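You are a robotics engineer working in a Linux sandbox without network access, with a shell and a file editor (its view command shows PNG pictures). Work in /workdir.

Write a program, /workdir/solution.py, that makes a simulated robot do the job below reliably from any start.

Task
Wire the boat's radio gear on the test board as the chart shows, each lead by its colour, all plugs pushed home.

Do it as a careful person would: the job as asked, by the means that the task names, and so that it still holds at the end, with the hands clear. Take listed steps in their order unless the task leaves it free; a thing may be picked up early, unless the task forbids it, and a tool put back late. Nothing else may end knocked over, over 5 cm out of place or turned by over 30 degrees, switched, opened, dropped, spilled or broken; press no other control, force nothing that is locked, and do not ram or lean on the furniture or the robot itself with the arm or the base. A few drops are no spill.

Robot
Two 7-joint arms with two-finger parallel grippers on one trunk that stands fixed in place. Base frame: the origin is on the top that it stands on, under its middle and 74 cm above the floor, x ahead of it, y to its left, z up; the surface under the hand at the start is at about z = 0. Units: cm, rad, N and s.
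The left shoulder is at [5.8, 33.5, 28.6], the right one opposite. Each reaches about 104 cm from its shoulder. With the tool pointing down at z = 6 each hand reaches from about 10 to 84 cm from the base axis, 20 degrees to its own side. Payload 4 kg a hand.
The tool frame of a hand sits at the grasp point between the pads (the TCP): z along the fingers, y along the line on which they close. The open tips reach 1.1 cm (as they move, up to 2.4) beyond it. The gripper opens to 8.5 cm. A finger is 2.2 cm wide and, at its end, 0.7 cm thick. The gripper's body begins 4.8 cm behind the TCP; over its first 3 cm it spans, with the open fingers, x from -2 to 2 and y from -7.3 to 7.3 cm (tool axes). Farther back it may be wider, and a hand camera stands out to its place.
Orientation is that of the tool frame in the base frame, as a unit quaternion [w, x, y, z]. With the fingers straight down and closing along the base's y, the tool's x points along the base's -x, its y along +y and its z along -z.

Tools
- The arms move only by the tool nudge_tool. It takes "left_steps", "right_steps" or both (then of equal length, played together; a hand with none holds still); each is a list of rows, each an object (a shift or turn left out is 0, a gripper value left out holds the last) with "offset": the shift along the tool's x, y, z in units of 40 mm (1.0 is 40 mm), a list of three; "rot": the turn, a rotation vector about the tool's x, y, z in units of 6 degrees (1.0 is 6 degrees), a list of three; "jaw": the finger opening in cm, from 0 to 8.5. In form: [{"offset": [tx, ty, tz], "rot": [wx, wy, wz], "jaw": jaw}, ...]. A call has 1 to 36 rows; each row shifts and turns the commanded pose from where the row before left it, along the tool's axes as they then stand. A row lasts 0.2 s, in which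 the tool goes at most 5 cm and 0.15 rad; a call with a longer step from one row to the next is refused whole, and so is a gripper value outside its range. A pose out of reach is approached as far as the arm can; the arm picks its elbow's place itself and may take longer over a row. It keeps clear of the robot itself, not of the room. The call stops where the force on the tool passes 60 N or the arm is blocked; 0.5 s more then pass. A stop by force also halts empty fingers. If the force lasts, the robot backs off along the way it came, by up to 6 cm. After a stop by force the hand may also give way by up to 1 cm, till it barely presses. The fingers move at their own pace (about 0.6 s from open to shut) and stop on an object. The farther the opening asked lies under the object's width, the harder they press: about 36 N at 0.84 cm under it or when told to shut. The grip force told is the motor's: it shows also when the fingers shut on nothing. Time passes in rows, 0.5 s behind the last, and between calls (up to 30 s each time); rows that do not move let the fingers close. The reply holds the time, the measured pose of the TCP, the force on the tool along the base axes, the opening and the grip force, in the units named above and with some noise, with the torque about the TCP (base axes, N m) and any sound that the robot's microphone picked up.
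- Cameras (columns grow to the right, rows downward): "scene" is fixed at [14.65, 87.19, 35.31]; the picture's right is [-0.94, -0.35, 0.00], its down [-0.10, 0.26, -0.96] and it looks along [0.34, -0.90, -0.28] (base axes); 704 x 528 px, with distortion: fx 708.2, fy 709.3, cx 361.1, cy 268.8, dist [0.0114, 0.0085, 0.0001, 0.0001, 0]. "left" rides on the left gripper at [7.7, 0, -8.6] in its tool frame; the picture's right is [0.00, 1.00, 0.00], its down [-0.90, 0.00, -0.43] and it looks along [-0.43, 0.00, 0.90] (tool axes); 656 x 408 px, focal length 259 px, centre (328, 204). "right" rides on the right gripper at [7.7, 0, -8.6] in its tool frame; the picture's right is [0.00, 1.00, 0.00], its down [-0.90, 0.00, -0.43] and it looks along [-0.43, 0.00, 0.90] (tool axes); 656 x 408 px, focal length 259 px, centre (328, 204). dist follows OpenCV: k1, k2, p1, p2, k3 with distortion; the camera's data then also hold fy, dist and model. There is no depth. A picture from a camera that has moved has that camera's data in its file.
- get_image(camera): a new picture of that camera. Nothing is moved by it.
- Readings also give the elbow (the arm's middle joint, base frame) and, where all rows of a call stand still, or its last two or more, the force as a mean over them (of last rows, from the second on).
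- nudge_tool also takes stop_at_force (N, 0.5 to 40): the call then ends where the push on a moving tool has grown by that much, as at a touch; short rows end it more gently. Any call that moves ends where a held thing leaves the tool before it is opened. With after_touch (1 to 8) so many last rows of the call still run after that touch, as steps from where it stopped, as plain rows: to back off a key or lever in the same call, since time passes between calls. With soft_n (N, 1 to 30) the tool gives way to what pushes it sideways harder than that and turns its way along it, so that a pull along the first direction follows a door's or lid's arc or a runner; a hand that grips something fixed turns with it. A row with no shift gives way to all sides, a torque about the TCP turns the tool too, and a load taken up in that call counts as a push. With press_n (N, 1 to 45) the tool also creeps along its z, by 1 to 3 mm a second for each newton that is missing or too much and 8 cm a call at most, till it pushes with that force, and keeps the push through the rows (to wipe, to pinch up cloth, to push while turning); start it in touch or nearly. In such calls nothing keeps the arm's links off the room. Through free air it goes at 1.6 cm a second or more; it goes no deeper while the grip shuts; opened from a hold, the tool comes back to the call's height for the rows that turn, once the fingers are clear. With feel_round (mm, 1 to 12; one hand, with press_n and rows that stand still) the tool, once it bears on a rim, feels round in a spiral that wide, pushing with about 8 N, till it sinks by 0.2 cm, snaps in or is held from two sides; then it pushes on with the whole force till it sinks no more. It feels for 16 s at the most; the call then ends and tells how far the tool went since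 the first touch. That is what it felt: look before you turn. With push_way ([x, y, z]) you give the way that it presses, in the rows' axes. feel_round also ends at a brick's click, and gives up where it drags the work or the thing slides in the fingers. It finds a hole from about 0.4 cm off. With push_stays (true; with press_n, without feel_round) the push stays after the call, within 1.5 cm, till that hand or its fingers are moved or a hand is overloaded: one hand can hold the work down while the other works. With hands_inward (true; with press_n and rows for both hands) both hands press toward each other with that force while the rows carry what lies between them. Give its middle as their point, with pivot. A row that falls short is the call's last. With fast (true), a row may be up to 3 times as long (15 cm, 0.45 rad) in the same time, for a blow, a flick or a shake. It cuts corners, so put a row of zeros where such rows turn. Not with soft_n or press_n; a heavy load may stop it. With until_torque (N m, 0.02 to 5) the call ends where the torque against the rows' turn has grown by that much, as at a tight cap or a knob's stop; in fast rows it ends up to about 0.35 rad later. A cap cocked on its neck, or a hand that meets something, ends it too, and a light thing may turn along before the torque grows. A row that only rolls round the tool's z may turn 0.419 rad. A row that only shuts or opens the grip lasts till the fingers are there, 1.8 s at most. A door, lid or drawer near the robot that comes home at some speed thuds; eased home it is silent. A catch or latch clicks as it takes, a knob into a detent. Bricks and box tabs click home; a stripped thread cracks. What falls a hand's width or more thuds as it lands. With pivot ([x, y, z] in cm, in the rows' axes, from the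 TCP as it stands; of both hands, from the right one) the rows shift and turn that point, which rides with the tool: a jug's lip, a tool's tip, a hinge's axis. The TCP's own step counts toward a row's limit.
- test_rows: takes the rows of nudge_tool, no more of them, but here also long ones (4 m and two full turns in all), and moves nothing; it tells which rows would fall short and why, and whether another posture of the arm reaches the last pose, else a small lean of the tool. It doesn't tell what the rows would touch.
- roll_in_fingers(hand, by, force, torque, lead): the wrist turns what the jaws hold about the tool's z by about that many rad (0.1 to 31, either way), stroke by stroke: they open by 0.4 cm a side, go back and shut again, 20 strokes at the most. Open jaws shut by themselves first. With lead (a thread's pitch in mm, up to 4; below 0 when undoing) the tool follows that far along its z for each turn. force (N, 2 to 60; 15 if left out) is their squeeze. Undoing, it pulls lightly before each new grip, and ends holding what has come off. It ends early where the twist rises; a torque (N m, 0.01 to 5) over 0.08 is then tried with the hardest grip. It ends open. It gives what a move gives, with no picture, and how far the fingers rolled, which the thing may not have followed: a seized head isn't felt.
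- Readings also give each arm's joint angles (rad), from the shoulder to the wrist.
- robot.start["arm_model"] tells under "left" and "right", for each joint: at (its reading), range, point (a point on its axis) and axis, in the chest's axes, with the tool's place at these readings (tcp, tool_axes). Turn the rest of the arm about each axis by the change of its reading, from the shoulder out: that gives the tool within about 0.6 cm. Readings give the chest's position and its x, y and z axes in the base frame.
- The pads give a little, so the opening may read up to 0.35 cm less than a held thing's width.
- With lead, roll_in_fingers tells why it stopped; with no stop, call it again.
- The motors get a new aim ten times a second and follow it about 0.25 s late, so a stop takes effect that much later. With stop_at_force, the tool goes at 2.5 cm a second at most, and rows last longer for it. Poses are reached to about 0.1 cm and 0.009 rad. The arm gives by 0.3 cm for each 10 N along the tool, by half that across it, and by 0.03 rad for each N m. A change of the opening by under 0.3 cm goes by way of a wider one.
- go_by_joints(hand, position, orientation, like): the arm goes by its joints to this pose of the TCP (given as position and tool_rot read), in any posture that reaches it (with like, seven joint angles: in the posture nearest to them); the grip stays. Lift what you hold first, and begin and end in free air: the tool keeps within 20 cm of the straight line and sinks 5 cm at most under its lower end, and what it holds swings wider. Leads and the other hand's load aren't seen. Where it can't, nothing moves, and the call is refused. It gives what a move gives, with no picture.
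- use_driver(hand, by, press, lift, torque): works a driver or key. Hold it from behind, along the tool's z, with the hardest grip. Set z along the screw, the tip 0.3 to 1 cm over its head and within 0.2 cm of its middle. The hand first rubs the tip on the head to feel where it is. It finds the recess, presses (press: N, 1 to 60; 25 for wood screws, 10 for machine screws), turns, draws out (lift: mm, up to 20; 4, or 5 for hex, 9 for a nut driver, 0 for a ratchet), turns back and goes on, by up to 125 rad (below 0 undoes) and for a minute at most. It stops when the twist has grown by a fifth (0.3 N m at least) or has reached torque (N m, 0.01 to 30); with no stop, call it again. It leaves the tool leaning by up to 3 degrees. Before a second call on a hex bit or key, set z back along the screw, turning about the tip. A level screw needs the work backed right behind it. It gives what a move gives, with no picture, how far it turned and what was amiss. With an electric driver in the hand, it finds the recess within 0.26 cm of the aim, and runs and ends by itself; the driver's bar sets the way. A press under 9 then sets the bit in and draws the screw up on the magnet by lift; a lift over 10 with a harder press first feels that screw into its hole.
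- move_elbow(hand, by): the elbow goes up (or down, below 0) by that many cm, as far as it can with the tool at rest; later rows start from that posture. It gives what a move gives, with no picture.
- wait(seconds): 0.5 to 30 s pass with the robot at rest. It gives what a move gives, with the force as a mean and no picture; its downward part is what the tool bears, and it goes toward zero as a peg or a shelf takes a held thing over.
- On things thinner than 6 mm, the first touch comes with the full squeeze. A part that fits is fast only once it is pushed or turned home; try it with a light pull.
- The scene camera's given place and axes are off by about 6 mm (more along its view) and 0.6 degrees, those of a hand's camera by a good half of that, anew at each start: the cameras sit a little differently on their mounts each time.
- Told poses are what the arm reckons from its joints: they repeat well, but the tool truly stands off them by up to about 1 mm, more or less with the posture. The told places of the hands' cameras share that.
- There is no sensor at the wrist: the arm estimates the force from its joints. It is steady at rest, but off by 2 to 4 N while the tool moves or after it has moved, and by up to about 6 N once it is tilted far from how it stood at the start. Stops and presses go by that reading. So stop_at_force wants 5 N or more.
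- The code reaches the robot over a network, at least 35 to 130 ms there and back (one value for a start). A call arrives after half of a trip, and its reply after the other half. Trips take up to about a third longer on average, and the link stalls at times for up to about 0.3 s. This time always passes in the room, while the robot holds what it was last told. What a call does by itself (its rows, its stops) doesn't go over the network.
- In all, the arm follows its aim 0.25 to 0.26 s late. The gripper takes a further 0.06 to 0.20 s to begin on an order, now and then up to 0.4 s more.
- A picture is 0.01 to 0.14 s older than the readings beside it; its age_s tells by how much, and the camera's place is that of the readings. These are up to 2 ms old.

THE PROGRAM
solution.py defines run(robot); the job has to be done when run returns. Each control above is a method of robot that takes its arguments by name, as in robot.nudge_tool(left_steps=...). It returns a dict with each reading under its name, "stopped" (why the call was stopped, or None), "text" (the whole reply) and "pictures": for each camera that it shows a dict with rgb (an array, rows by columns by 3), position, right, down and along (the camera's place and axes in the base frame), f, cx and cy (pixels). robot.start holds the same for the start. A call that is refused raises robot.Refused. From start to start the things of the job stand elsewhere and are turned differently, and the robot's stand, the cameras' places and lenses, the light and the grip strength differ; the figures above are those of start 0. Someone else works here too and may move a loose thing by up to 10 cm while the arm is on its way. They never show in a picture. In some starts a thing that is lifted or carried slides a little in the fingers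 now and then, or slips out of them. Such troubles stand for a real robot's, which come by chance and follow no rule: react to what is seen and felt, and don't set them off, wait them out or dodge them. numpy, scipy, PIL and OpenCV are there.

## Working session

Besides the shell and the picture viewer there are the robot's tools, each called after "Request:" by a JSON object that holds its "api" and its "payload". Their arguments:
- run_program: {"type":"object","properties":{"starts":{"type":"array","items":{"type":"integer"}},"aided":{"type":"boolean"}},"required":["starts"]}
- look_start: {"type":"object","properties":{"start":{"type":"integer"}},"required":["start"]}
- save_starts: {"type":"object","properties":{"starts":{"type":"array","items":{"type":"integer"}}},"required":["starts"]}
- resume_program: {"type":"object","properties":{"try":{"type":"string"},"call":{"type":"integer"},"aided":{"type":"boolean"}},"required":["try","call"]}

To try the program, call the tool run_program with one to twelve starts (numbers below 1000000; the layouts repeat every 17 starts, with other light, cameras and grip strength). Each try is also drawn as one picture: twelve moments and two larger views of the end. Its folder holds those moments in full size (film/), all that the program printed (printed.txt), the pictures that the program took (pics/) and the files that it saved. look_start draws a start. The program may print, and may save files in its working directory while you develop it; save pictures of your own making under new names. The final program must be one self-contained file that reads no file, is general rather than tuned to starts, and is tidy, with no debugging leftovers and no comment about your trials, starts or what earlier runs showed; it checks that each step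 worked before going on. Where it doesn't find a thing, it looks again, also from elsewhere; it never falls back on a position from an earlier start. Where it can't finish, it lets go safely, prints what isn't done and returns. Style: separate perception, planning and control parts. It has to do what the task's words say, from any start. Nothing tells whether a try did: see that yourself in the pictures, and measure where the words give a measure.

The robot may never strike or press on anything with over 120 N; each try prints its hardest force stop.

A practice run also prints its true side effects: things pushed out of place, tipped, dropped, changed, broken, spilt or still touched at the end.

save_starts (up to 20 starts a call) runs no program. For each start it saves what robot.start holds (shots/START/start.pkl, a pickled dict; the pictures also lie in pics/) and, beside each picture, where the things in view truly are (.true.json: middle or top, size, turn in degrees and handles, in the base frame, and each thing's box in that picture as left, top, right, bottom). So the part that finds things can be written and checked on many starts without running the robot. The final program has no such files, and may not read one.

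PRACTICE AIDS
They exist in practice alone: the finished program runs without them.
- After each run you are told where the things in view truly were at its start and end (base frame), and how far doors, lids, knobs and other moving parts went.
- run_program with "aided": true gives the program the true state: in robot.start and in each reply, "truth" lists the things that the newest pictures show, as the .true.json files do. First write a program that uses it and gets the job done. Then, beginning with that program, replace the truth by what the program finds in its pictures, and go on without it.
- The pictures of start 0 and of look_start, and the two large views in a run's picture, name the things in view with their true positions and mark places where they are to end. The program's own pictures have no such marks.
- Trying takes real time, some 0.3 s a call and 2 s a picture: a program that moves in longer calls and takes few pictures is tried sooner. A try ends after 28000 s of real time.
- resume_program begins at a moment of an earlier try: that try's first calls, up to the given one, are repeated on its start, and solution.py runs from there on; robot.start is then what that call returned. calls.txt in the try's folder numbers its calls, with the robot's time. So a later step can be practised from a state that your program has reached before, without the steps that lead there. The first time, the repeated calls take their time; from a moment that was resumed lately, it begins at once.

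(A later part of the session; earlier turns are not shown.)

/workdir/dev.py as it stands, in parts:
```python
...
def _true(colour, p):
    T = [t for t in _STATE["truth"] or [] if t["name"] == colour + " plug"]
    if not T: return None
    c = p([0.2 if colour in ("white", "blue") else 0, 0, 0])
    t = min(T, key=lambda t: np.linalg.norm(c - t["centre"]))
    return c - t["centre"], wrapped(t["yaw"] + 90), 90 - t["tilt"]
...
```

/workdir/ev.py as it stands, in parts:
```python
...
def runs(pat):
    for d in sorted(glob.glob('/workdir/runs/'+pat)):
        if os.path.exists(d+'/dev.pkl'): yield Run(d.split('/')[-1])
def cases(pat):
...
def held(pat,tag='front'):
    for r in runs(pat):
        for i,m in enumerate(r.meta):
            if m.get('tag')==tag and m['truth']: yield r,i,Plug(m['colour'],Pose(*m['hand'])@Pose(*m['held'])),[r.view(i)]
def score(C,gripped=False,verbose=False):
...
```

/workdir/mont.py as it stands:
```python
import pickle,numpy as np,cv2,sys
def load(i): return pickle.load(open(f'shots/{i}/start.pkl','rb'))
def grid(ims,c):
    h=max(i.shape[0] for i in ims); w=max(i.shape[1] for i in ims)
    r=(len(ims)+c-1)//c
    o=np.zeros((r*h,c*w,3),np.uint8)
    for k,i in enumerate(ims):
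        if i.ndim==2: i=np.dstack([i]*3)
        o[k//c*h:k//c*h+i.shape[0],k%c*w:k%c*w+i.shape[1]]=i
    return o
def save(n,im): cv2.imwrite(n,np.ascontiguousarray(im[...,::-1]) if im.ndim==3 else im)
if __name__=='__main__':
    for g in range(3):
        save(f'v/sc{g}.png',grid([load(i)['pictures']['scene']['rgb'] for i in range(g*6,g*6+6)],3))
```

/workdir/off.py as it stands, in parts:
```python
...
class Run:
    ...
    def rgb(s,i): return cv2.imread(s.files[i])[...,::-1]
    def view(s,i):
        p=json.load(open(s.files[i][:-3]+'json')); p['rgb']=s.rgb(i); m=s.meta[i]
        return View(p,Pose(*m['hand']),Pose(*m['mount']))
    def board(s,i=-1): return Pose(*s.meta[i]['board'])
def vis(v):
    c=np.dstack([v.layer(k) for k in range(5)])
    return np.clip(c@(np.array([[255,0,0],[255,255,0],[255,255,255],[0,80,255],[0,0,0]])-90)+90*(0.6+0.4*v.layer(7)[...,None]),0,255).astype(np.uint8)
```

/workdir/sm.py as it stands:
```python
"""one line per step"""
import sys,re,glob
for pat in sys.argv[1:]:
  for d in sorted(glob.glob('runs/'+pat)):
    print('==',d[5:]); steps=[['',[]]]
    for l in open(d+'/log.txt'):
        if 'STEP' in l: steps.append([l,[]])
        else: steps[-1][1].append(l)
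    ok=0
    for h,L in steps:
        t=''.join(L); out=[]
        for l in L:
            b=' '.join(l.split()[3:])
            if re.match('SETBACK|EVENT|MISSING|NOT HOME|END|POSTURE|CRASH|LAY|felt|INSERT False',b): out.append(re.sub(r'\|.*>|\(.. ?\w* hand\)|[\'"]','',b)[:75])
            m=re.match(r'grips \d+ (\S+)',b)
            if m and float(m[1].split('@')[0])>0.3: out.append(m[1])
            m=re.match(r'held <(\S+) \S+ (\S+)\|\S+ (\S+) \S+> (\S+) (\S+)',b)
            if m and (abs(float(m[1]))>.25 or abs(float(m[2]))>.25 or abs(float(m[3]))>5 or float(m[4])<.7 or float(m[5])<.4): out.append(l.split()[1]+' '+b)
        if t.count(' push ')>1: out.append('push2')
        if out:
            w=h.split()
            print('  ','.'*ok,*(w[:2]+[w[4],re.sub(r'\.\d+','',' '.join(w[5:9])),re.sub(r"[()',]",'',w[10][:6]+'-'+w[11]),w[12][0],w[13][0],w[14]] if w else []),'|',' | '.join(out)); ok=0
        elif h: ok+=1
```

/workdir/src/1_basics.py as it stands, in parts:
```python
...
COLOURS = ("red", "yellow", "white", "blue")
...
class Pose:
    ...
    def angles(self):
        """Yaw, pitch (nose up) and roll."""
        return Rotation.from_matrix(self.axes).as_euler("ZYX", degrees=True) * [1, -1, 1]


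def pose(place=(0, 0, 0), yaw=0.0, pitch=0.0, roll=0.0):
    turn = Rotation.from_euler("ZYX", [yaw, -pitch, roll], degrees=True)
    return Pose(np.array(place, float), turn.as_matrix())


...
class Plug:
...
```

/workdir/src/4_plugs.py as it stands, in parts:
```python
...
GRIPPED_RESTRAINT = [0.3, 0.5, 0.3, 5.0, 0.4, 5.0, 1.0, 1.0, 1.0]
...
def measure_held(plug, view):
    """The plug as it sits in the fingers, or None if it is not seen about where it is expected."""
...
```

Request:
{"api": "run_program", "payload": {"starts": [3,4,5,6,7,8,9,10], "aided": true}}

```text
start 3: the program ran to its end; ended at 586 s after 371 calls; force stops 0; side effects: none; picture: runs/008_start3/film.png
truly, at the start (base frame, cm): red lead middle [29.0, 29.5, 0.3]; red plug middle [39.5, 33.1, 0.7], turned -95.0 degrees; red plug middle [37.3, 22.2, 0.7], turned -106.0 degrees; yellow lead middle [28.3, 34.4, 0.4]; yellow plug middle [37.1, 38.6, 0.7], turned -92.0 degrees; yellow plug middle [38.6, 31.4, 0.7], turned -85.0 degrees; white lead middle [28.1, 5.7, 0.3]; white plug middle [39.7, 7.1, 0.7], turned -114.0 degrees; white plug middle [34.8, -3.9, 0.7], turned -114.0 degrees; blue lead middle [21.2, -16.3, 0.3]; blue plug middle [30.7, -11.1, 0.7], turned -86.0 degrees; blue plug middle [31.3, -20.1, 0.7], turned -86.0 degrees; wiring chart middle [63.2, 13.3, 13.3], turned -90.0 degrees
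truly, at the end (base frame, cm): red lead middle [33.7, 25.9, 1.5]; red plug middle [43.2, 30.0, 3.0], turned -90.0 degrees; red plug middle [43.2, 22.0, 3.0], turned -90.0 degrees; yellow lead middle [33.8, 12.4, 2.3]; yellow plug middle [43.2, 7.0, 3.0], turned -84.0 degrees; yellow plug middle [43.1, 18.5, 3.0], turned 90.0 degrees; white lead middle [34.2, 5.5, 1.5]; white plug middle [43.4, 15.0, 3.0], turned -90.0 degrees; white plug middle [43.4, -4.0, 3.0], turned -90.0 degrees; blue lead middle [33.9, -7.6, 1.5]; blue plug middle [43.4, -0.7, 3.0], turned -90.0 degrees; blue plug middle [43.3, -14.8, 3.0], turned -90.0 degrees; wiring chart middle [63.2, 13.3, 13.3], turned -90.0 degrees; lantern glazing middle [38.0, -37.5, 2.0], turned -90.0 degrees

start 4: the program ran to its end; ended at 433 s after 268 calls; force stops 0; side effects: none; picture: runs/008_start4/film.png
truly, at the start (base frame, cm): red lead middle [27.0, 16.0, 0.3]; red plug middle [37.5, 17.1, 0.7], turned -109.0 degrees; red plug middle [34.6, 8.6, 0.7], turned -109.0 degrees; yellow lead middle [30.8, 27.6, 0.3]; yellow plug middle [40.5, 31.8, 0.7], turned -92.0 degrees; yellow plug middle [40.2, 22.8, 0.7], turned -92.0 degrees; white lead middle [28.3, -4.0, 0.3]; white plug middle [36.8, 4.0, 0.7], turned -78.0 degrees; white plug middle [39.4, -7.7, 0.7], turned -78.0 degrees; blue lead middle [26.4, -24.0, 0.3]; blue plug middle [34.1, -16.5, 0.7], turned -70.0 degrees; blue plug middle [37.2, -24.9, 0.7], turned -70.0 degrees; wiring chart middle [63.3, 9.6, 13.3], turned -90.0 degrees; lantern glazing middle [38.0, -42.5, 2.0], turned -90.0 degrees
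truly, at the end (base frame, cm): red lead middle [33.7, 21.2, 1.5]; red plug middle [43.2, 25.0, 3.0], turned -90.0 degrees; red plug middle [43.2, 17.0, 3.0], turned -90.0 degrees; yellow lead middle [35.8, 6.4, 2.1]; yellow plug middle [43.2, 13.5, 3.0], turned -90.0 degrees; yellow plug middle [43.2, 2.0, 3.0], turned 66.0 degrees; white lead middle [34.2, 0.4, 1.4]; white plug middle [43.4, 10.0, 3.0], turned -90.0 degrees; white plug middle [43.4, -9.0, 3.0], turned -90.0 degrees; blue lead middle [33.9, -12.6, 1.5]; blue plug middle [43.3, -5.7, 3.0], turned -90.0 degrees; blue plug middle [43.4, -19.8, 3.0], turned -90.0 degrees; wiring chart middle [63.3, 9.6, 13.3], turned -90.0 degrees; lantern glazing middle [38.0, -42.5, 2.0], turned -90.0 degrees

start 5: the program ran to its end; ended at 538 s after 320 calls; force stops 0; side effects: none; picture: runs/008_start5/film.png
truly, at the start (base frame, cm): red lead middle [21.6, 16.3, 0.3]; red plug middle [28.8, 24.1, 0.7], turned -68.0 degrees; red plug middle [32.1, 15.7, 0.7], turned -68.0 degrees; yellow lead middle [21.8, 32.5, 0.3]; yellow plug middle [31.0, 37.7, 0.7], turned -85.0 degrees; yellow plug middle [31.7, 28.8, 0.7], turned -85.0 degrees; white lead middle [21.6, 0.1, 0.3]; white plug middle [30.0, 8.2, 0.7], turned -76.0 degrees; white plug middle [32.9, -3.5, 0.7], turned -76.0 degrees; blue lead middle [14.1, -11.6, 0.3]; blue plug middle [23.5, -6.3, 0.7], turned -85.0 degrees; blue plug middle [24.2, -15.3, 0.7], turned -85.0 degrees; wiring chart middle [58.7, 5.4, 13.3], turned -88.0 degrees
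truly, at the end (base frame, cm): red lead middle [28.7, 25.9, 1.5]; red plug middle [38.2, 30.0, 3.0], turned -90.0 degrees; red plug middle [38.2, 22.0, 3.0], turned -90.0 degrees; yellow lead middle [31.6, 10.4, 2.5]; yellow plug middle [38.1, 18.5, 3.0], turned -89.0 degrees; yellow plug middle [38.1, 7.0, 3.0], turned 90.0 degrees; white lead middle [29.2, 5.8, 2.1]; white plug middle [38.4, 15.0, 3.1], turned -90.0 degrees; white plug middle [38.4, -4.0, 3.0], turned -90.0 degrees; blue lead middle [29.0, -7.7, 1.6]; blue plug middle [38.4, -0.7, 3.0], turned -90.0 degrees; blue plug middle [38.4, -14.8, 3.0], turned -90.0 degrees; wiring chart middle [58.7, 5.4, 13.3], turned -88.0 degrees; lantern glazing middle [33.0, -37.5, 2.0], turned -90.0 degrees

start 6: the program ran to its end; ended at 704 s after 446 calls; force stops 0; side effects: none; picture: runs/008_start6/film.png
truly, at the start (base frame, cm): red lead middle [24.3, 10.5, 0.3]; red plug middle [34.1, 14.5, 0.7], turned -93.0 degrees; red plug middle [33.6, 5.5, 0.7], turned -93.0 degrees; yellow lead middle [12.5, 11.6, 0.3]; yellow plug middle [20.8, 18.2, 0.7], turned -77.0 degrees; yellow plug middle [22.9, 9.4, 0.7], turned -77.0 degrees; white lead middle [16.4, -4.0, 0.3]; white plug middle [27.8, -1.3, 0.7], turned -108.0 degrees; white plug middle [24.2, -12.8, 0.7], turned -108.0 degrees; blue lead middle [13.6, -18.3, 0.3]; blue plug middle [24.4, -19.3, 0.7], turned -120.0 degrees; blue plug middle [19.9, -27.1, 0.7], turned -120.0 degrees; wiring chart middle [58.6, 2.1, 13.3], turned -91.0 degrees
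truly, at the end (base frame, cm): red lead middle [28.7, 16.1, 1.5]; red plug middle [38.2, 20.0, 3.0], turned -90.0 degrees; red plug middle [38.2, 12.0, 3.0], turned -90.0 degrees; yellow lead middle [15.4, 11.5, 0.3]; yellow plug middle [20.8, 18.2, 0.7], turned -77.0 degrees; yellow plug middle [26.7, 13.4, 0.7], turned -58.0 degrees; white lead middle [24.7, 4.6, 0.9]; white plug middle [38.3, 5.0, 3.0], turned -90.0 degrees; white plug middle [28.7, -3.7, 0.7], turned -108.0 degrees; blue lead middle [13.6, -18.3, 0.3]; blue plug middle [24.4, -19.3, 0.7], turned -120.0 degrees; blue plug middle [19.9, -27.1, 0.7], turned -120.0 degrees; wiring chart middle [58.6, 2.1, 13.3], turned -91.0 degrees; lantern glazing middle [33.0, -47.5, 2.0], turned -90.0 degrees
Not done: the yellow lead is not home in CONTROLLER MOTOR.
Not done: the yellow lead is not home in MOTOR IN.
Not done: the blue lead is not home in RECEIVER CH1.
Not done: the white lead is not home in RECEIVER CH2.
Not done: the blue lead is not home in SERVO IN.

start 7: the program ran to its end; ended at 478 s after 302 calls; force stops 0; side effects: none; picture: runs/008_start7/film.png
truly, at the start (base frame, cm): red lead middle [28.0, 12.7, 0.3]; red plug middle [36.9, 15.8, 0.7], turned -87.0 degrees; red plug middle [37.3, 6.9, 0.7], turned -87.0 degrees; yellow lead middle [20.2, 20.7, 0.4]; yellow plug middle [30.2, 24.2, 0.7], turned -96.0 degrees; yellow plug middle [29.3, 15.2, 0.7], turned -96.0 degrees; white lead middle [24.2, 1.2, 0.3]; white plug middle [35.9, 1.8, 0.7], turned -118.0 degrees; white plug middle [30.3, -8.8, 0.7], turned -118.0 degrees; blue lead middle [28.1, -22.0, 0.3]; blue plug middle [37.6, -16.8, 0.7], turned -86.0 degrees; blue plug middle [38.3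, -25.8, 0.7], turned -86.0 degrees; wiring chart middle [64.9, 10.7, 13.3], turned -89.0 degrees
truly, at the end (base frame, cm): red lead middle [34.1, 19.8, 1.8]; red plug middle [43.1, 25.0, 3.0], turned -90.0 degrees; red plug middle [43.2, 17.0, 3.0], turned -90.0 degrees; yellow lead middle [34.0, 8.8, 1.6]; yellow plug middle [43.2, 13.5, 3.0], turned -90.0 degrees; yellow plug middle [43.1, 2.0, 3.0], turned -90.0 degrees; white lead middle [34.2, 0.5, 1.4]; white plug middle [43.4, 10.0, 3.0], turned -90.0 degrees; white plug middle [43.4, -9.0, 3.0], turned -89.0 degrees; blue lead middle [33.9, -12.6, 1.5]; blue plug middle [43.3, -5.7, 3.0], turned -90.0 degrees; blue plug middle [43.4, -19.8, 3.0], turned -91.0 degrees; wiring chart middle [64.9, 10.7, 13.3], turned -89.0 degrees; lantern glazing middle [38.0, -42.5, 2.0], turned -90.0 degrees

start 8: the program ran to its end; ended at 676 s after 432 calls; force stops 0; side effects: none; picture: runs/008_start8/film.png
truly, at the start (base frame, cm): red lead middle [25.9, 13.4, 0.3]; red plug middle [34.9, 18.9, 0.7], turned -84.0 degrees; red plug middle [35.9, 9.9, 0.7], turned -84.0 degrees; yellow lead middle [29.6, 28.3, 0.3]; yellow plug middle [38.3, 34.5, 0.7], turned -80.0 degrees; yellow plug middle [39.9, 25.6, 0.7], turned -80.0 degrees; white lead middle [18.7, -1.5, 0.3]; white plug middle [27.8, 5.8, 0.7], turned -82.0 degrees; white plug middle [29.4, -6.1, 0.7], turned -82.0 degrees; blue lead middle [22.5, -19.7, 0.3]; blue plug middle [29.3, -11.3, 0.7], turned -63.0 degrees; blue plug middle [33.4, -19.3, 0.7], turned -63.0 degrees; wiring chart middle [63.5, 5.1, 13.3], turned -92.0 degrees; lantern glazing middle [38.0, -42.5, 2.0], turned -90.0 degrees
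truly, at the end (base frame, cm): red lead middle [30.7, 20.5, 0.9]; red plug middle [34.4, 31.9, 0.7], turned -47.0 degrees; red plug middle [43.2, 17.0, 3.0], turned -90.0 degrees; yellow lead middle [36.7, 5.5, 2.8]; yellow plug middle [43.2, 13.5, 3.0], turned -89.0 degrees; yellow plug middle [43.1, 2.0, 3.0], turned 90.0 degrees; white lead middle [34.2, 0.5, 1.5]; white plug middle [43.3, 10.0, 3.0], turned -90.0 degrees; white plug middle [43.4, -9.0, 3.0], turned -89.0 degrees; blue lead middle [33.9, -12.6, 1.5]; blue plug middle [43.3, -5.7, 3.0], turned -90.0 degrees; blue plug middle [43.3, -19.8, 3.0], turned -90.0 degrees; wiring chart middle [63.5, 5.1, 13.3], turned -92.0 degrees; lantern glazing middle [38.0, -42.5, 2.0], turned -90.0 degrees
Not done: the red lead is not home in BATTERY OUT.

start 9: the program ran to its end; ended at 689 s after 436 calls; force stops 0; side effects: none; picture: runs/008_start9/film.png
truly, at the start (base frame, cm): red lead middle [23.6, -1.4, 0.6]; red plug middle [27.7, 8.7, 0.7], turned -46.0 degrees; red plug middle [33.4, 1.7, 0.7], turned -45.0 degrees; yellow lead middle [22.9, 20.9, 0.3]; yellow plug middle [31.9, 26.5, 0.7], turned -84.0 degrees; yellow plug middle [32.9, 17.5, 0.7], turned -84.0 degrees; white lead middle [21.8, -7.6, 0.3]; white plug middle [33.5, -8.6, 0.7], turned -125.0 degrees; white plug middle [26.4, -18.3, 0.7], turned -126.0 degrees; blue lead middle [20.3, -33.0, 0.3]; blue plug middle [29.9, -28.1, 0.7], turned -87.0 degrees; blue plug middle [30.3, -37.0, 0.7], turned -87.0 degrees; wiring chart middle [59.4, -0.8, 13.3], turned -91.0 degrees; lantern glazing middle [33.0, -52.5, 2.0], turned -90.0 degrees; chimney pot middle [41.0, -55.5, 0.9], turned -90.0 degrees
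truly, at the end (base frame, cm): red lead middle [23.1, 15.2, 0.6]; red plug middle [29.7, 12.1, 0.7], turned -133.0 degrees; red plug middle [32.6, 18.5, 0.9], turned -62.0 degrees; yellow lead middle [25.8, 8.2, 2.4]; yellow plug middle [38.2, 3.5, 3.0], turned -89.0 degrees; yellow plug middle [31.4, 16.3, 0.7], turned 110.0 degrees; white lead middle [24.1, -16.1, 0.9]; white plug middle [27.6, -7.1, 0.7], turned -77.0 degrees; white plug middle [38.4, -19.0, 3.0], turned -89.0 degrees; blue lead middle [28.9, -22.8, 1.8]; blue plug middle [38.4, -15.7, 3.0], turned -90.0 degrees; blue plug middle [38.4, -29.8, 3.0], turned -90.0 degrees; wiring chart middle [59.4, -0.8, 13.3], turned -91.0 degrees; lantern glazing middle [33.0, -52.5, 2.0], turned -90.0 degrees
Not done: the red lead is not home in BATTERY OUT.
Not done: the red lead is not home in CONTROLLER BATT.
Not done: the white lead is not home in CONTROLLER SIGNAL.
Not done: the yellow lead is not home in MOTOR IN.

start 10: the program ran to its end; ended at 674 s after 426 calls; force stops 0; side effects: none; picture: runs/008_start10/film.png
truly, at the start (base frame, cm): red lead middle [26.7, 12.4, 0.3]; red plug middle [36.9, 15.2, 0.7], turned -100.0 degrees; red plug middle [35.4, 6.3, 0.7], turned -100.0 degrees; yellow lead middle [29.0, 27.3, 0.3]; yellow plug middle [39.3, 29.7, 0.7], turned -102.0 degrees; yellow plug middle [37.5, 20.9, 0.7], turned -102.0 degrees; white lead middle [26.6, -8.1, 0.3]; white plug middle [34.7, 0.3, 0.7], turned -75.0 degrees; white plug middle [37.8, -11.2, 0.7], turned -75.0 degrees; blue lead middle [19.8, -14.4, 0.4]; blue plug middle [29.2, -9.0, 0.7], turned -84.0 degrees; blue plug middle [30.0, -18.0, 0.7], turned -84.0 degrees; wiring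 chart middle [64.6, -0.3, 13.3], turned -90.0 degrees; lantern glazing middle [38.0, -47.5, 2.0], turned -90.0 degrees; wide tower ring middle [28.0, -47.0, 1.6], turned -90.0 degrees
truly, at the end (base frame, cm): red lead middle [33.7, 15.9, 1.5]; red plug middle [43.2, 20.0, 3.0], turned -90.0 degrees; red plug middle [43.1, 12.0, 3.0], turned -90.0 degrees; yellow lead middle [35.7, 4.5, 2.1]; yellow plug middle [43.1, 8.5, 3.0], turned 90.0 degrees; yellow plug middle [43.0, -3.0, 3.0], turned 90.0 degrees; white lead middle [34.2, -4.5, 1.4]; white plug middle [43.4, 5.0, 3.0], turned -89.0 degrees; white plug middle [43.4, -14.0, 3.0], turned -90.0 degrees; blue lead middle [33.9, -17.8, 1.5]; blue plug middle [43.4, -10.7, 3.0], turned -90.0 degrees; blue plug middle [43.3, -24.8, 3.0], turned -90.0 degrees; wiring chart middle [64.6, -0.3, 13.3], turned -90.0 degrees; lantern glazing middle [38.0, -47.5, 2.0], turned -90.0 degrees
```

```bash
cd /workdir; python3 sm.py '008*'
```

```text
== 008_start10
    c39 v16 red <35 6 0|-10 1 CONT-BATT l F 0 | v20 held <0.02 0.03 0.02|-0.1 0.4 -0.0> 0.95 0.22 | LAY <36.49 10.49 0.80
   . c84 v28 white <34 0 0|15 -0 CONT-SIGNAL l F 0 | v32 held <0.12 -0.01 0.04|-0.0 0.6 -0.0> 0.80 0.38 | push2
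   . c131 v40 yellow <39 30 0|-16 7 CONT-MOTOR l F 0 | v44 held <-0.00 0.04 -0.01|0.1 -0.1 -0.1> 0.95 0.19 | LAY <30.49 3.99 0.86
    c153 v46 yellow <37 17 0|10 -6 CONT-MOTOR l F 0 | 1.65@-6.3/1.4/z2.5/r6.4 | LAY <37.98 -2.01 0.97
    c172 v51 red <38 16 0|6 -3 BATT-OUT l F 0 | v55 held <-0.02 0.02 -0.02|0.1 -2.5 -0.0> 0.95 0.22 | LAY <36.51 19.99 0.80
    c194 v57 red <37 20 0|13 -3 BATT-OUT l F 0 | v61 held <0.04 0.02 0.03|-0.1 -1.3 -0.0> 0.95 0.15 | LAY <36.51 24.49 0.80
    c216 v63 red <37 24 0|28 -2 BATT-OUT l F 0 | v67 held <0.04 0.00 0.04|0.1 -0.8 -0.0> 0.94 0.22 | LAY <33.51 19.99 0.82
    c238 v69 red <34 20 0|27 -2 BATT-OUT r F 0 | v73 held <0.01 -0.00 0.02|0.1 -1.0 -0.0> 0.96 0.35 | push2
   . c285 v81 yellow <34 4 0|55 -3 CONT-MOTOR l F 0 | 1.26@1.2/2.2/z2.7/r0.0 | LAY <31.99 6.99 0.80
    c304 v86 yellow <31 6 0|53 -3 CONT-MOTOR l F 0 | v90 held <0.01 0.01 0.00|0.2 -0.9 -0.1> 0.93 0.19 | LAY <27.49 8.50 0.80
    c326 v92 yellow <29 8 0|38 -0 CONT-MOTOR r F 0 | v96 held <0.03 0.04 0.02|0.3 0.9 -0.1> 0.91 0.28 | LAY <28.99 4.00 0.81
    c348 v98 yellow <29 4 0|28 -2 CONT-MOTOR r F 0 | v102 held <0.05 0.03 0.03|0.2 -0.8 -0.1> 0.92 0.35
   . c394 v110 blue <31 -5 0|20 -2 RECE-CH1 l F 0 | v114 held <0.17 0.01 0.11|-0.0 -2.7 -0.0> 0.98 0.39 | END real 825.64 cpu 25.85 | push2
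== 008_start3
    c65 v28 white <39 7 0|-24 -1 CONT-SIGNAL r F 0 | v32 held <0.07 -0.01 0.07|0.3 6.3 -0.1> 0.86 0.37 | push2
    c89 v34 white <34 -3 0|-35 5 RECE-CH2 r F 0 | push2
    c113 v40 yellow <37 38 0|0 -3 CONT-MOTOR l F 0 | v44 held <0.05 -0.06 0.04|0.1 0.9 -0.0> 0.92 0.20 | LAY <33.47 18.45 0.80
    c135 v46 yellow <34 17 1|-33 -6 MOTO-IN r F 0 | push2
    c159 v52 yellow <38 26 0|40 -5 CONT-MOTOR l F 0 | v56 held <0.05 -0.01 0.00|0.1 -2.8 -0.0> 0.90 0.16 | LAY <30.47 18.44 0.86
   . c204 v64 red <39 33 0|-7 2 BATT-OUT l F 0 | v68 held <-0.02 -0.03 -0.03|0.3 -1.9 -0.1> 0.92 0.27 | LAY <36.46 29.95 0.80
    c226 v70 red <36 30 0|-1 -1 BATT-OUT l F 0 | v74 held <0.00 -0.02 -0.00|0.1 -2.4 -0.0> 0.91 0.22 | LAY <36.46 26.95 0.81
    c248 v76 red <37 21 0|9 -3 CONT-BATT l F 0 | v80 held <0.03 -0.03 0.03|0.3 -3.2 -0.1> 0.89 0.25 | LAY <33.47 21.95 0.80
    c270 v82 red <33 21 0|-0 9 CONT-BATT r F 0 | push2
    c294 v88 red <37 28 0|-2 -2 BATT-OUT l F 0 | v92 held <-0.02 -0.01 -0.03|0.0 -4.1 -0.0> 0.93 0.32
   . c340 v100 blue <32 -19 0|-60 -2 SERV-IN l F 0 | END real 731.53 cpu 21.92
== 008_start4
    c41 v16 white <39 -7 0|12 3 RECE-CH2 l F 0 | push2
    c65 v22 white <36 3 0|13 4 CONT-SIGNAL r F 0 | MISSING 5 2 | push2
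    c93 v30 yellow <40 31 0|1 -16 CONT-MOTOR l F 0 | MISSING 4 3
    c120 v38 yellow <40 21 0|7 -0 MOTO-IN l F 0 | MISSING 3 4
    c147 v46 red <37 17 0|-18 1 BATT-OUT l F 0 | v50 held <0.03 0.06 0.01|0.1 -1.8 -0.1> 0.93 0.36
    c170 v52 red <34 8 0|-18 3 CONT-BATT l F 0 | 1.29@-2.7/1.4/z2.5/r4.8 | LAY <33.45 16.99 0.80
    c189 v57 red <33 15 0|-28 -1 CONT-BATT r F 0 | push2
   . c236 v69 blue <37 -23 0|-41 -1 SERV-IN l F 0 | END real 507.15 cpu 15.41 | push2
== 008_start5
    c41 v16 red <32 15 0|20 -0 CONT-BATT r F 0 | push2
    c65 v22 white <29 8 0|14 2 CONT-SIGNAL r F 0 | v26 held <0.16 0.06 0.08|0.2 3.7 -0.1> 0.92 0.36 | INSERT False 0.17 | LAY <31.43 13.53 0.80 | push2
    c91 v28 yellow <30 37 0|3 -0 CONT-MOTOR l F -15 | LAY <31.42 33.53 0.80
    c110 v33 yellow <31 33 0|-10 7 CONT-MOTOR r F 0 | EVENT right right hand out of reach, approached as far as the arm can: row  | v37 held <0.05 0.03 0.03|0.1 0.3 -0.1> 0.93 0.32
    c133 v39 yellow <32 27 1|29 -7 MOTO-IN l F 0 | 1.34@2.6/1.4/z2.5/r0.0 | LAY <31.43 7.03 0.99
    c152 v44 red <32 26 0|5 -1 BATT-OUT l F 0 | v48 held <0.03 0.08 0.01|0.4 -2.0 -0.1> 0.95 0.30
   . c198 v56 white <33 -2 0|-25 0 RECE-CH2 r F 0 | push2
    c222 v62 white <31 13 0|28 7 CONT-SIGNAL r F 0 | 1.29@-2.7/1.4/z2.5/r4.7 | LAY <26.93 13.53 0.80
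    c241 v67 white <25 15 0|55 6 CONT-SIGNAL r F 0 | v71 held <0.08 0.07 0.02|0.4 1.2 -0.1> 0.93 0.37 | push2
    c265 v73 blue <23 -15 0|6 4 SERV-IN l F 0 | push2
    c289 v79 blue <24 -4 0|54 4 RECE-CH1 l F 0 | END real 655.25 cpu 18.31
== 008_start6
    c39 v16 red <34 14 0|-2 -2 BATT-OUT l F 0 | v20 held <0.04 -0.07 0.02|-0.2 -0.1 -0.0> 0.94 0.06 | LAY <31.47 19.99 0.80 | MISSING 7 0 | MISSING 7 0
    c69 v26 red <31 20 0|6 -10 BATT-OUT r F 0 | v30 held <0.02 -0.01 0.02|0.1 1.0 -0.0> 0.92 0.36 | push2
    c93 v32 red <33 5 0|-6 -4 CONT-BATT r F 0 | push2
    c117 v38 white <27 -1 0|-17 2 CONT-SIGNAL l F 0 | v42 held <0.02 -0.04 -0.05|-0.1 -0.6 0.0> 0.50 0.05 | LAY <31.46 4.99 0.80
    c139 v44 white <31 5 0|-1 1 CONT-SIGNAL r F 0 | v48 held <0.10 -0.04 0.02|-0.1 1.7 0.0> 0.60 0.35 | LAY <31.46 0.49 0.80
    c161 v50 white <31 0 0|-14 2 CONT-SIGNAL r F 0 | v54 held <0.11 -0.03 0.02|-0.1 1.7 0.0> 0.60 0.41 | LAY <28.46 4.99 0.80
    c183 v56 white <28 4 0|-0 -0 CONT-SIGNAL r F 0 | v60 held <0.09 -0.03 0.01|-0.0 1.1 0.0> 0.49 0.37 | LAY <31.45 -4.01 0.82
    c205 v62 white <31 -4 0|-20 2 CONT-SIGNAL l F 0 | v66 held <0.05 -0.07 -0.00|-0.0 0.9 0.1> 0.43 0.16 | LAY <25.46 4.99 0.80
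    c227 v68 white <25 4 0|-0 1 CONT-SIGNAL r F 0 | v72 held <0.12 -0.01 0.03|-0.1 2.1 0.0> 0.60 0.32
    c250 v74 white <25 -12 0|-48 -0 RECE-CH2 l F 0 | v78 held <0.08 -0.04 0.01|0.0 1.5 0.0> 0.51 0.64 | LAY <31.45 -14.01 0.80
    c272 v80 white <32 -14 0|-32 0 RECE-CH2 l F 0 | v84 held <0.08 -0.05 0.03|0.1 2.2 0.0> 0.51 0.64 | LAY <31.45 -8.01 0.80
    c294 v86 white <31 -8 0|-13 -2 RECE-CH2 l F 0 | v90 held <0.07 -0.07 0.01|-0.0 1.1 0.0> 0.51 0.67 | LAY <28.45 -12.51 0.80
    c316 v92 white <30 -12 0|-33 1 RECE-CH2 l F 0 | v96 held <0.06 -0.04 0.00|0.0 2.0 0.1> 0.51 0.63 | LAY <28.45 -6.51 0.80
    c338 v98 white <29 -6 0|-17 1 RECE-CH2 l F 0 | v102 held <0.06 -0.03 0.00|0.0 3.0 0.0> 0.55 0.66 | LAY <23.95 -9.51 0.80
    c360 v104 white <24 -9 0|-38 1 RECE-CH2 l F 0 | v108 held <0.07 -0.07 0.02|0.1 2.9 0.0> 0.52 0.59 | LAY <25.46 -3.51 0.80
    c382 v110 white <26 -3 0|-19 1 RECE-CH2 l F 0 | v114 held <0.09 -0.04 0.04|0.1 3.4 0.0> 0.52 0.60 | LAY <32.95 -14.02 0.80
    c404 v116 white <33 -14 0|-24 -1 RECE-CH2 l F 0 | v120 held <0.11 -0.07 0.04|0.1 1.8 0.0> 0.51 0.59 | LAY <23.95 -6.51 0.80
    c426 v122 white <24 -7 0|-35 4 RECE-CH2 l F 0 | v126 held <0.08 -0.04 0.01|0.0 1.6 0.0> 0.48 0.63 | LAY <25.46 0.99 0.80 | END real 901.85 cpu 28.68
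== 008_start7
    c39 v16 red <36 15 0|4 -4 BATT-OUT l F 0 | v20 held <0.05 0.04 0.03|0.1 -1.3 -0.1> 0.93 0.21 | LAY <37.89 25.00 0.80
    c61 v22 red <37 7 0|-31 -1 CONT-BATT r F 0 | push2
    c85 v28 red <38 24 0|13 -3 BATT-OUT l F 0 | v32 held <0.02 0.07 0.01|0.1 -1.9 -0.1> 0.93 0.22 | LAY <36.39 28.00 0.81
    c107 v34 red <36 27 0|18 -4 BATT-OUT l F 0 | v38 held <0.05 0.04 0.02|-0.2 -3.1 -0.0> 0.94 0.30 | LAY <36.39 31.00 0.80
    c129 v40 white <35 1 0|-28 5 CONT-SIGNAL r F 0 | push2
    c153 v46 white <30 -8 0|-47 9 RECE-CH2 l F 0 | push2
    c177 v52 yellow <30 20 1|23 -7 MOTO-IN r F 0 | 0.59@0.1/1.9/z2.5/r0.0
    c200 v58 yellow <30 23 1|72 -3 CONT-MOTOR r F 0 | push2
    c224 v64 red <35 27 1|52 -3 BATT-OUT l F 0 | v68 held <-0.04 0.05 -0.02|0.1 -3.5 -0.0> 0.93 0.33
   . c270 v76 blue <38 -24 0|-41 6 SERV-IN l F 0 | END real 616.14 cpu 16.87 | push2
== 008_start8
    c39 v16 red <35 10 0|6 -2 CONT-BATT l F 0 | v20 held <0.01 0.14 0.02|0.4 -1.1 -0.2> 0.92 0.36
   . c85 v28 white <30 -5 0|-46 1 RECE-CH2 r F 0 | push2
   . c132 v40 yellow <40 24 1|17 -5 MOTO-IN l F 0 | 1.27@1.2/2.2/z2.5/r0.0 | LAY <36.44 2.06 0.80
    c151 v45 red <39 22 0|7 -4 BATT-OUT l F 0 | v49 held <0.01 0.12 0.02|0.1 -1.1 -0.1> 0.96 0.22 | LAY <36.41 28.06 0.80
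    c173 v51 red <37 28 1|26 -3 BATT-OUT l F 0 | v55 held <0.00 0.14 0.01|0.4 -0.7 -0.1> 0.95 0.21 | LAY <34.92 22.06 0.80
    c195 v57 red <35 22 0|8 -2 BATT-OUT l F 0 | v61 held <-0.04 0.12 -0.01|0.2 1.4 -0.1> 0.94 0.23 | LAY <36.41 32.56 0.81
    c217 v63 red <39 28 1|17 -3 BATT-OUT l F 0 | v67 held <-0.05 0.14 -0.03|0.4 1.7 -0.1> 0.94 0.23 | LAY <33.42 25.05 0.87
    c239 v69 red <34 25 1|27 -2 BATT-OUT l F 0 | v73 held <-0.01 0.13 0.00|0.5 -0.7 -0.1> 0.94 0.20 | LAY <36.41 32.56 0.80
    c261 v75 red <40 28 1|16 -2 BATT-OUT l F 0 | v79 held <-0.02 0.11 -0.00|0.3 0.1 -0.1> 0.95 0.26 | LAY <36.41 32.56 0.80
   ... c352 v99 red <39 29 1|19 -2 BATT-OUT l F 0 | LAY <31.92 23.55 0.80
    c371 v104 red <32 25 1|38 -1 BATT-OUT l F 0 | v108 held <0.00 0.12 0.01|0.4 -1.5 -0.1> 0.95 0.24 | LAY <36.41 32.56 0.80
    c393 v110 red <38 31 1|29 -3 BATT-OUT l F 0 | v114 held <-0.02 0.16 -0.01|0.4 -1.2 -0.1> 0.95 0.29 | LAY <31.92 22.05 0.80
    c415 v116 red <33 24 0|37 -1 BATT-OUT l F 0 | LAY <34.91 31.06 0.80 | END real 824.65 cpu 27.01
== 008_start9
    c41 v16 red <33 1 0|45 -4 CONT-BATT l F 0 | v20 held <0.03 -0.03 0.01|0.4 0.2 -0.1> 0.93 0.13 | LAY <31.45 5.49 0.85
    c63 v22 white <26 -18 0|-36 0 RECE-CH2 l F 0 | v26 held <0.11 -0.07 0.06|-0.1 5.7 0.0> 0.79 0.30 | push2
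    c87 v28 white <33 -8 0|-12 1 CONT-SIGNAL l F 0 | v32 held <0.03 -0.07 0.00|-0.3 4.6 0.1> 0.70 0.08 | LAY <31.46 -0.01 0.80
    c109 v34 white <33 -2 0|22 -2 CONT-SIGNAL l F 0 | v38 held <0.13 -0.03 0.02|-0.2 0.6 0.0> 0.78 0.18 | LAY <28.46 -1.52 0.80
    c131 v40 white <29 -1 0|34 0 CONT-SIGNAL l F 0 | v44 held <0.17 -0.06 0.06|-0.3 0.8 0.1> 0.74 0.22 | LAY <29.97 -7.51 0.80
    c153 v46 white <30 -7 0|11 1 CONT-SIGNAL l F 0 | v50 held <0.16 -0.07 0.04|-0.2 0.8 0.1> 0.76 0.25 | LAY <26.96 -3.02 0.80
    c175 v52 white <31 -5 0|16 0 CONT-SIGNAL l F 0 | v56 held <0.14 -0.04 0.03|0.0 0.6 0.0> 0.79 0.22 | LAY <26.96 -3.02 0.84
    c197 v58 white <28 -2 0|39 1 CONT-SIGNAL l F 0 | v62 held <0.17 -0.06 0.05|0.1 1.4 -0.0> 0.79 0.27 | LAY <31.47 -12.01 0.81
    c219 v64 white <31 -11 0|-1 3 CONT-SIGNAL l F 0 | v68 held <0.08 -0.05 0.00|-0.3 2.7 0.1> 0.73 0.14 | LAY <25.46 -3.02 0.82 | EVENT left heard: thud
    c241 v70 red <31 5 0|14 -5 CONT-BATT r F 0 | v74 held <0.08 0.01 0.05|0.3 1.2 -0.1> 0.95 0.19 | LAY <29.96 -0.51 0.80
    c263 v76 red <30 -0 0|-5 1 CONT-BATT l F 0 | v80 held <0.05 -0.03 0.03|0.4 -0.0 -0.1> 0.95 0.23 | LAY <28.45 6.98 0.80
    c285 v82 yellow <31 26 0|9 -3 CONT-MOTOR r F 0 | EVENT right right hand out of reach, approached as far as the arm can: row  | v86 held <0.04 0.01 0.00|0.5 0.7 -0.1> 0.98 0.31 | push2
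    c309 v88 blue <29 -28 0|0 -2 RECE-CH1 l F 0 | EVENT left left hand out of reach, approached as far as the arm can: row 3  | v92 held <0.02 -0.03 -0.03|0.0 -6.6 -0.0> 1.00 0.53
    c332 v94 blue <30 -36 0|-53 -2 SERV-IN l F 12 | EVENT left left hand out of reach, approached as far as the arm can: row 11 | EVENT left left hand out of reach, approached as far as the arm can: row 1  | push2
    c356 v100 red <28 6 0|2 -5 CONT-BATT r F 0 | 1.50@2.6/1.4/z2.5/r0.0 | LAY <26.96 0.98 0.80
    c375 v105 red <26 -0 0|-23 -8 CONT-BATT r F 0 | v109 held <-0.05 0.02 -0.02|0.4 3.3 -0.1> 0.95 0.12 | LAY <31.44 20.49 0.85
    c397 v111 white <31 -5 0|13 0 CONT-SIGNAL l F 0 | LAY <25.46 -3.02 0.81
    c416 v116 white <24 -1 0|50 -0 CONT-SIGNAL l F 0 | v120 held <0.16 -0.04 0.04|-0.1 -0.0 0.0> 0.78 0.19 | LAY <26.97 -7.52 0.80 | END real 875.09 cpu 27.10
```

```bash
cd /workdir && cat > t.py <<'E'
from off import *
A=[];B=[]
for n,i in (('6',20),('6',42),('6',78),('9',32),('9',109),('10',61),('3',56),('9',92)):
    v=Run('008_start'+n).view(i)
    for L,im in ((A,v.rgb.astype(np.uint8)),(B,vis(v))):
        L.append(cv2.resize(im[175:315,298:358][::-1,::-1],None,fx=3,fy=3,interpolation=cv2.INTER_LINEAR))
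save('v/a.png',grid(A+B,8))
E
python3 t.py; grep -h " push \|INSERT" runs/008_start[45]/log.txt | cut -c1-100 | head -26; sed -n '/^8[0-3] /p' runs/008_start5/moves.txt | sed 's/J \[[^]]*\]//' | cut -c1-200
```

```text
c57 v20 t90    push 16 0 <-0.14 0.05 0.06|0.1 -0.4 0.2> [-9.4, 4.2, 1.6]
c58 v20 t91    push 28 1 <0.09 0.04 0.05|0.1 -0.5 0.3> [-13.1, 4.7, 2.7]
c58 v20 t91 INSERT True -0.09
c81 v26 t128    push 16 0 <-0.26 0.06 0.05|0.2 -0.1 0.1> [-5.6, -0.2, 2.4]
c82 v26 t130    push 28 1 <0.12 0.05 0.08|0.4 -0.5 -0.1> [-11.9, -2.3, 7.0]
c82 v26 t130 INSERT True -0.12
c109 v34 t172    push 16 1 <0.07 -0.01 0.06|-0.2 -0.5 0.2> [-9.8, 1.2, 5.4]
c109 v34 t172 INSERT True -0.06
c136 v42 t214    push 16 1 <0.03 0.03 -0.00|0.3 -0.7 0.2> [-7.9, 2.1, 1.0]
c136 v42 t214 INSERT True -0.03
c163 v50 t255    push 16 1 <0.04 -0.03 -0.05|-0.0 -0.6 -0.0> [-10.1, 1.0, 1.9]
c163 v50 t255 INSERT True -0.04
c205 v61 t325    push 16 0 <-0.06 0.07 -0.01|-0.1 -0.6 -0.5> [-10.1, -1.6, 1.8]
c206 v61 t327    push 28 1 <0.09 0.05 -0.01|0.1 -0.7 -0.5> [-11.7, -3.2, 3.3]
c206 v61 t327 INSERT True -0.09
c229 v67 t366    push 16 1 <-0.08 0.04 -0.08|-0.1 -0.8 0.1> [-9.9, 2.8, 0.0]
c229 v67 t366 INSERT True 0.08
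c252 v73 t405    push 16 0 <-0.40 -0.03 -0.14|-0.2 -0.8 0.7> [-12.8, 4.5, 0.6]
c253 v73 t406    push 28 1 <-0.01 -0.02 -0.16|-0.2 -0.8 0.7> [-11.7, 4.3, 0.7]
c253 v73 t406 INSERT True -0.00
c57 v20 t100    push 16 0 <-0.35 0.02 -0.12|0.4 -0.6 0.1> [-13.2, -2.5, 1.1]
c58 v20 t101    push 28 1 <0.07 0.03 -0.13|0.4 -0.6 0.1> [-10.8, -1.9, 0.6]
c58 v20 t101 INSERT True -0.08
c81 v26 t138    push 16 0 <-0.28 0.07 0.07|-0.1 -0.4 -0.5> [-12.7, -1.6, 5.2]
c82 v26 t139    push 28 0 <-0.18 0.07 0.08|0.2 -0.7 -0.5> [-16.3, -0.7, 5.6]
c82 v26 t139 INSERT False 0.17
80 135.0 nudge r <35.88 14.97 4.87|-0.2 -3.1 -0.1> F [-2.6, 0.0, 1.5] 1.41 38.0 
81 138.7 nudge r <37.50 15.01 4.90|-0.2 -3.7 -0.4> F [-12.7, -1.6, 5.2] 1.41 38.5 
82 139.9 nudge r <37.60 15.01 4.91|-0.0 -3.9 -0.3> F [-16.3, -0.7, 5.6] 1.41 38.8 
83 142.3 nudge r <35.00 15.02 4.91|-0.2 -3.8 -0.4> F [1.1, -0.6, 0.7] 1.41 38.8 
```

View /workdir/v/a.png

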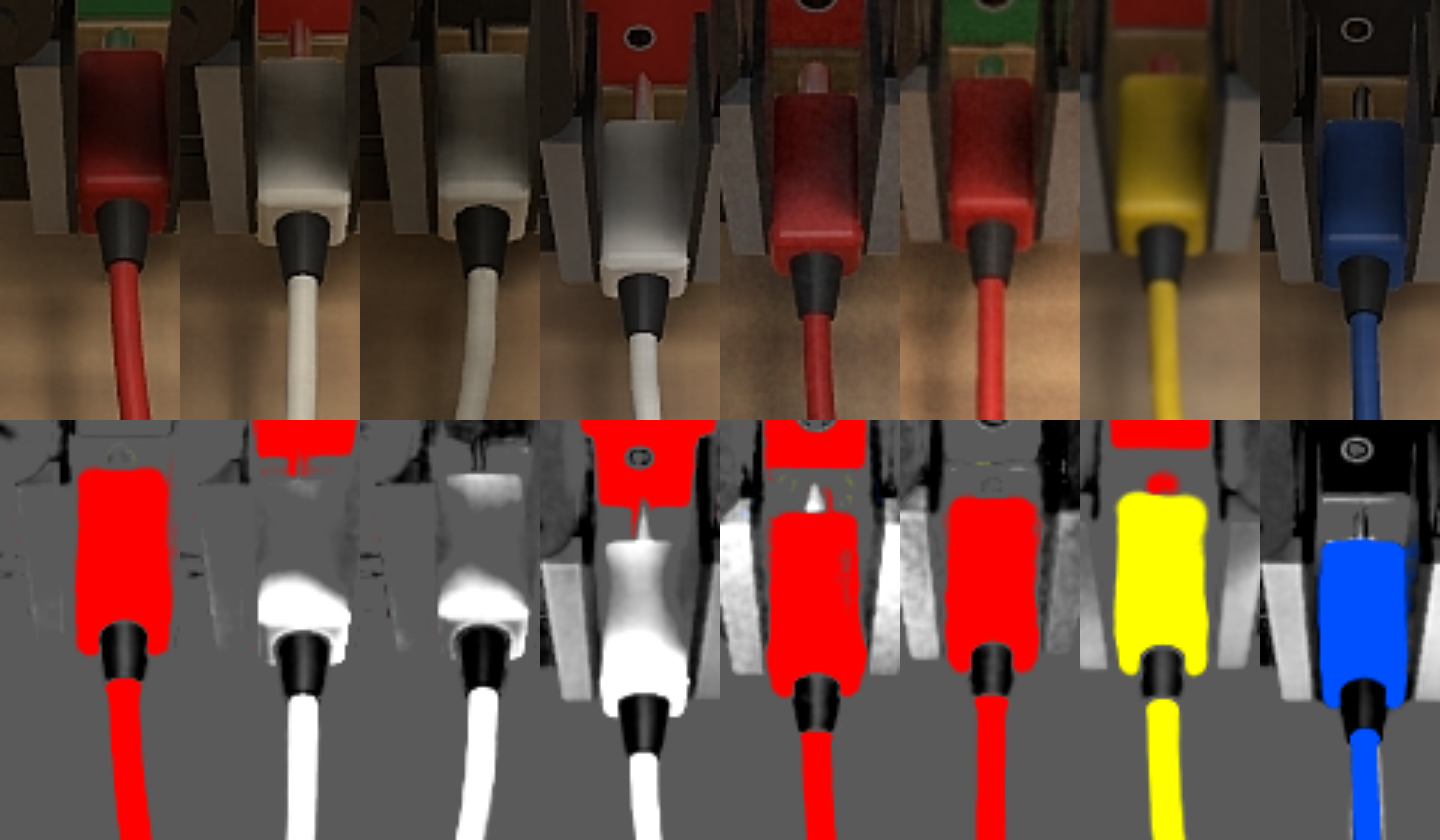

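```bash
cd /workdir && cat > t.py <<'E'
from ev import *
import itertools
for r in runs('008*'):
    face=round(r.board().place[0]-.5)+.5
    H={}
    for i,m in enumerate(r.meta):
        for t in m['truth'] or []:
            if t['name'].endswith('plug') and abs(t['centre'][2]-3)<.2 and t['centre'][0]>face-2:
                H.setdefault((t['name'][0],round(t['centre'][1])),[]).append(round(10*(face-(1.3 if t['name'][0] in 'ry' else 1.1)-t['centre'][0])))
    print(r.dir[-7:],{k[0]+str(k[1]):''.join(str(a) for a,_ in itertools.groupby(v)) for k,v in H.items()})
    print('    ',[(l.split()[4][0],l.split()[5][1:],l.split()[-1]) for l in open(r.dir+'/log.txt') if 'home?' in l])
    E=[]
    for l in open(r.dir+'/log.txt'):
        m=re.search(r'front .* err \[(.*)\] \S+ (\S+)',l)
        if m: E.append([*map(float,m[1].split()),float(m[2])])
    print('    ',np.min(E,0),np.max(E,0))
E
python3 t.py | tr -d "',"
```

```text
start10 {w-14: 0 w5: 0 r12: 1 r20: 0 y-3: 2 y8: 1 b-25: 1 b-11: 0}
     [(r 0.05 0.96) (r 0.06 0.81) (y -0.02 0.93) (w -0.03 0.87) (y -0.09 0.93) (b 0.05 1.00) (w 0.01 0.80) (b -0.09 0.82)]
     [-0.27 -0.06 -0.07 -2.  ] [0.07 0.12 0.11 1.  ]
_start3 {w15: 0 w-4: 0 y7: 0 y18: 1 r22: 0 r30: 0 b-1: 0 b-15: 1}
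     [(r -0.02 0.97) (r 0.04 0.76) (y 0.01 0.94) (w -0.01 0.86) (y -0.03 0.92) (b -0.02 1.00) (w -0.05 0.85) (b -0.11 0.86)]
     [-0.07 -0.05 -0.32 -6.  ] [0.08 0.06 0.11 4.  ]
_start4 {w-9: 0 w10: 0 y14: 0 y2: 0 r25: 0 r17: 0 b-6: 1 b-20: 0}
     [(r 0.05 0.96) (r 0.07 0.83) (y 0.08 0.94) (w -0.04 0.91) (y 0.03 0.96) (b -0.03 1.00) (w 0.02 0.83) (b 0.01 0.78)]
     [-0.2  -0.09 -0.16 -1.  ] [-0.05 -0.   -0.01  2.  ]
_start5 {r22: 0 y18: 1 r30: 0 y7: 1 w-4: 0 w15: 0 b-15: 0 b-1: 0}
     [(r 0.01 0.97) (r 0.04 0.80) (y -0.04 0.98) (w -0.06 0.92) (y -0.04 0.95) (b 0.04 1.00) (w 0.02 0.86) (b 0.00 0.81)]
     [-0.09 -0.04 -0.19 -1.  ] [0.02 0.02 0.04 2.  ]
_start6 {r20: 0 r12: 0 w5: 1}
     []
     [-0.06 -0.12 -0.15 -3.  ] [0.07 0.05 0.01 1.  ]
_start7 {r17: 0 w10: 0 w-9: 0 y2: 1 y14: 0 r25: 1 b-6: 1 b-20: 0}
     [(r -0.00 0.97) (r 0.09 0.83) (y 0.10 0.99) (w -0.04 0.88) (y 0.01 0.96) (b -0.01 1.00) (w 0.02 0.88) (b 0.02 0.82)]
     [-0.09 -0.05 -0.14 -1.  ] [0.23 0.04 0.09 3.  ]
_start8 {r17: 0 w10: 1 w-9: 0 y14: 0 y2: 1 b-6: 1 b-20: 1}
     []
     [-0.14 -0.06 -0.19 -5.  ] [0.02 0.04 0.12 4.  ]
_start9 {w-19: 0 y4: 0 b-16: 0 b-30: 0}
     []
     [-0.14 -0.04 -0.11 -6.  ] [0.08 0.05 0.06 5.  ]
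```

```bash
cd /workdir && cat > th.py <<'E'
from ev import *
H=list(held('008*'))
score(H,GRIPPED_RESTRAINT)
off.note=lambda *a:None
rng=np.random.default_rng(0)
for amp,ang in ((0,0),(.2,4),(.5,10),(1.2,30)):
    R={c:[] for c in COLOURS}
    for r,i,p,views in H:
        off._STATE['truth']=r.meta[i]['truth']
        for k in range(2):
            q=measure_held(Plug(p.colour,p.pose@pose([rng.uniform(-amp,amp),0,rng.uniform(-amp,amp)],0,rng.uniform(-ang,ang))),views[0])
            if q is None: R[p.colour].append([np.nan]*3); continue
            t=off._true(p.colour,q.pose); pe=q.pose.angles[1]+t[2]
            R[p.colour].append([t[0][0],t[0][2]+np.radians(pe)*2.3,pe])
    print(amp,ang,*['%s rej %.2f rms x,tipz,pitch %s;'%(c[0],np.isnan(np.array(R[c])[:,0]).mean(),np.sqrt(np.nanmean(np.array(R[c])**2,0))) for c in COLOURS])
E
python3 th.py; cat > t.py <<'E'
from ev import *
score(list(cases('008*')),None,5)
E
python3 t.py
```

```text
red 36 [ 0.03  0.05 -0.04 -1.26 -0.08  0.94  0.01  0.02 -0.02] [0.07 0.06 0.94 0.18 0.02]
yel 18 [ 0.02  0.02  0.   -0.12 -0.11  0.95 -0.01  0.01 -0.03] [0.07 0.06 0.72 0.2  0.03]
whi 37 [ 0.09 -0.03 -0.05  1.25  0.04  0.71 -0.06 -0.02 -0.01] [0.05 0.06 0.91 0.18 0.17]
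blu 14 [-0.03  0.05 -0.05 -1.87 -0.08  0.98  0.02  0.   -0.  ] [0.07 0.09 1.02 0.18 0.01]
0 0 r rej 0.64 rms x,tipz,pitch [0.08 0.12 1.55]; y rej 0.28 rms x,tipz,pitch [0.07 0.05 0.68]; w rej 0.59 rms x,tipz,pitch [0.12 0.09 1.45]; b rej 0.00 rms x,tipz,pitch [0.08 0.15 2.13];
0.2 4 r rej 0.67 rms x,tipz,pitch [0.12 0.15 1.76]; y rej 0.28 rms x,tipz,pitch [0.1  0.08 0.97]; w rej 0.61 rms x,tipz,pitch [0.14 0.09 1.59]; b rej 0.00 rms x,tipz,pitch [0.1  0.16 2.22];
0.5 10 r rej 0.65 rms x,tipz,pitch [0.22 0.25 2.21]; y rej 0.28 rms x,tipz,pitch [0.19 0.17 2.04]; w rej 0.59 rms x,tipz,pitch [0.24 0.2  2.03]; b rej 0.07 rms x,tipz,pitch [0.21 0.18 2.91];
1.2 30 r rej 0.85 rms x,tipz,pitch [0.46 0.41 4.24]; y rej 0.69 rms x,tipz,pitch [0.56 0.48 5.82]; w rej 0.82 rms x,tipz,pitch [ 0.48  0.8  11.86]; b rej 0.64 rms x,tipz,pitch [0.52 0.45 7.01];bash:  2624 Killed                     python3 t.py
```

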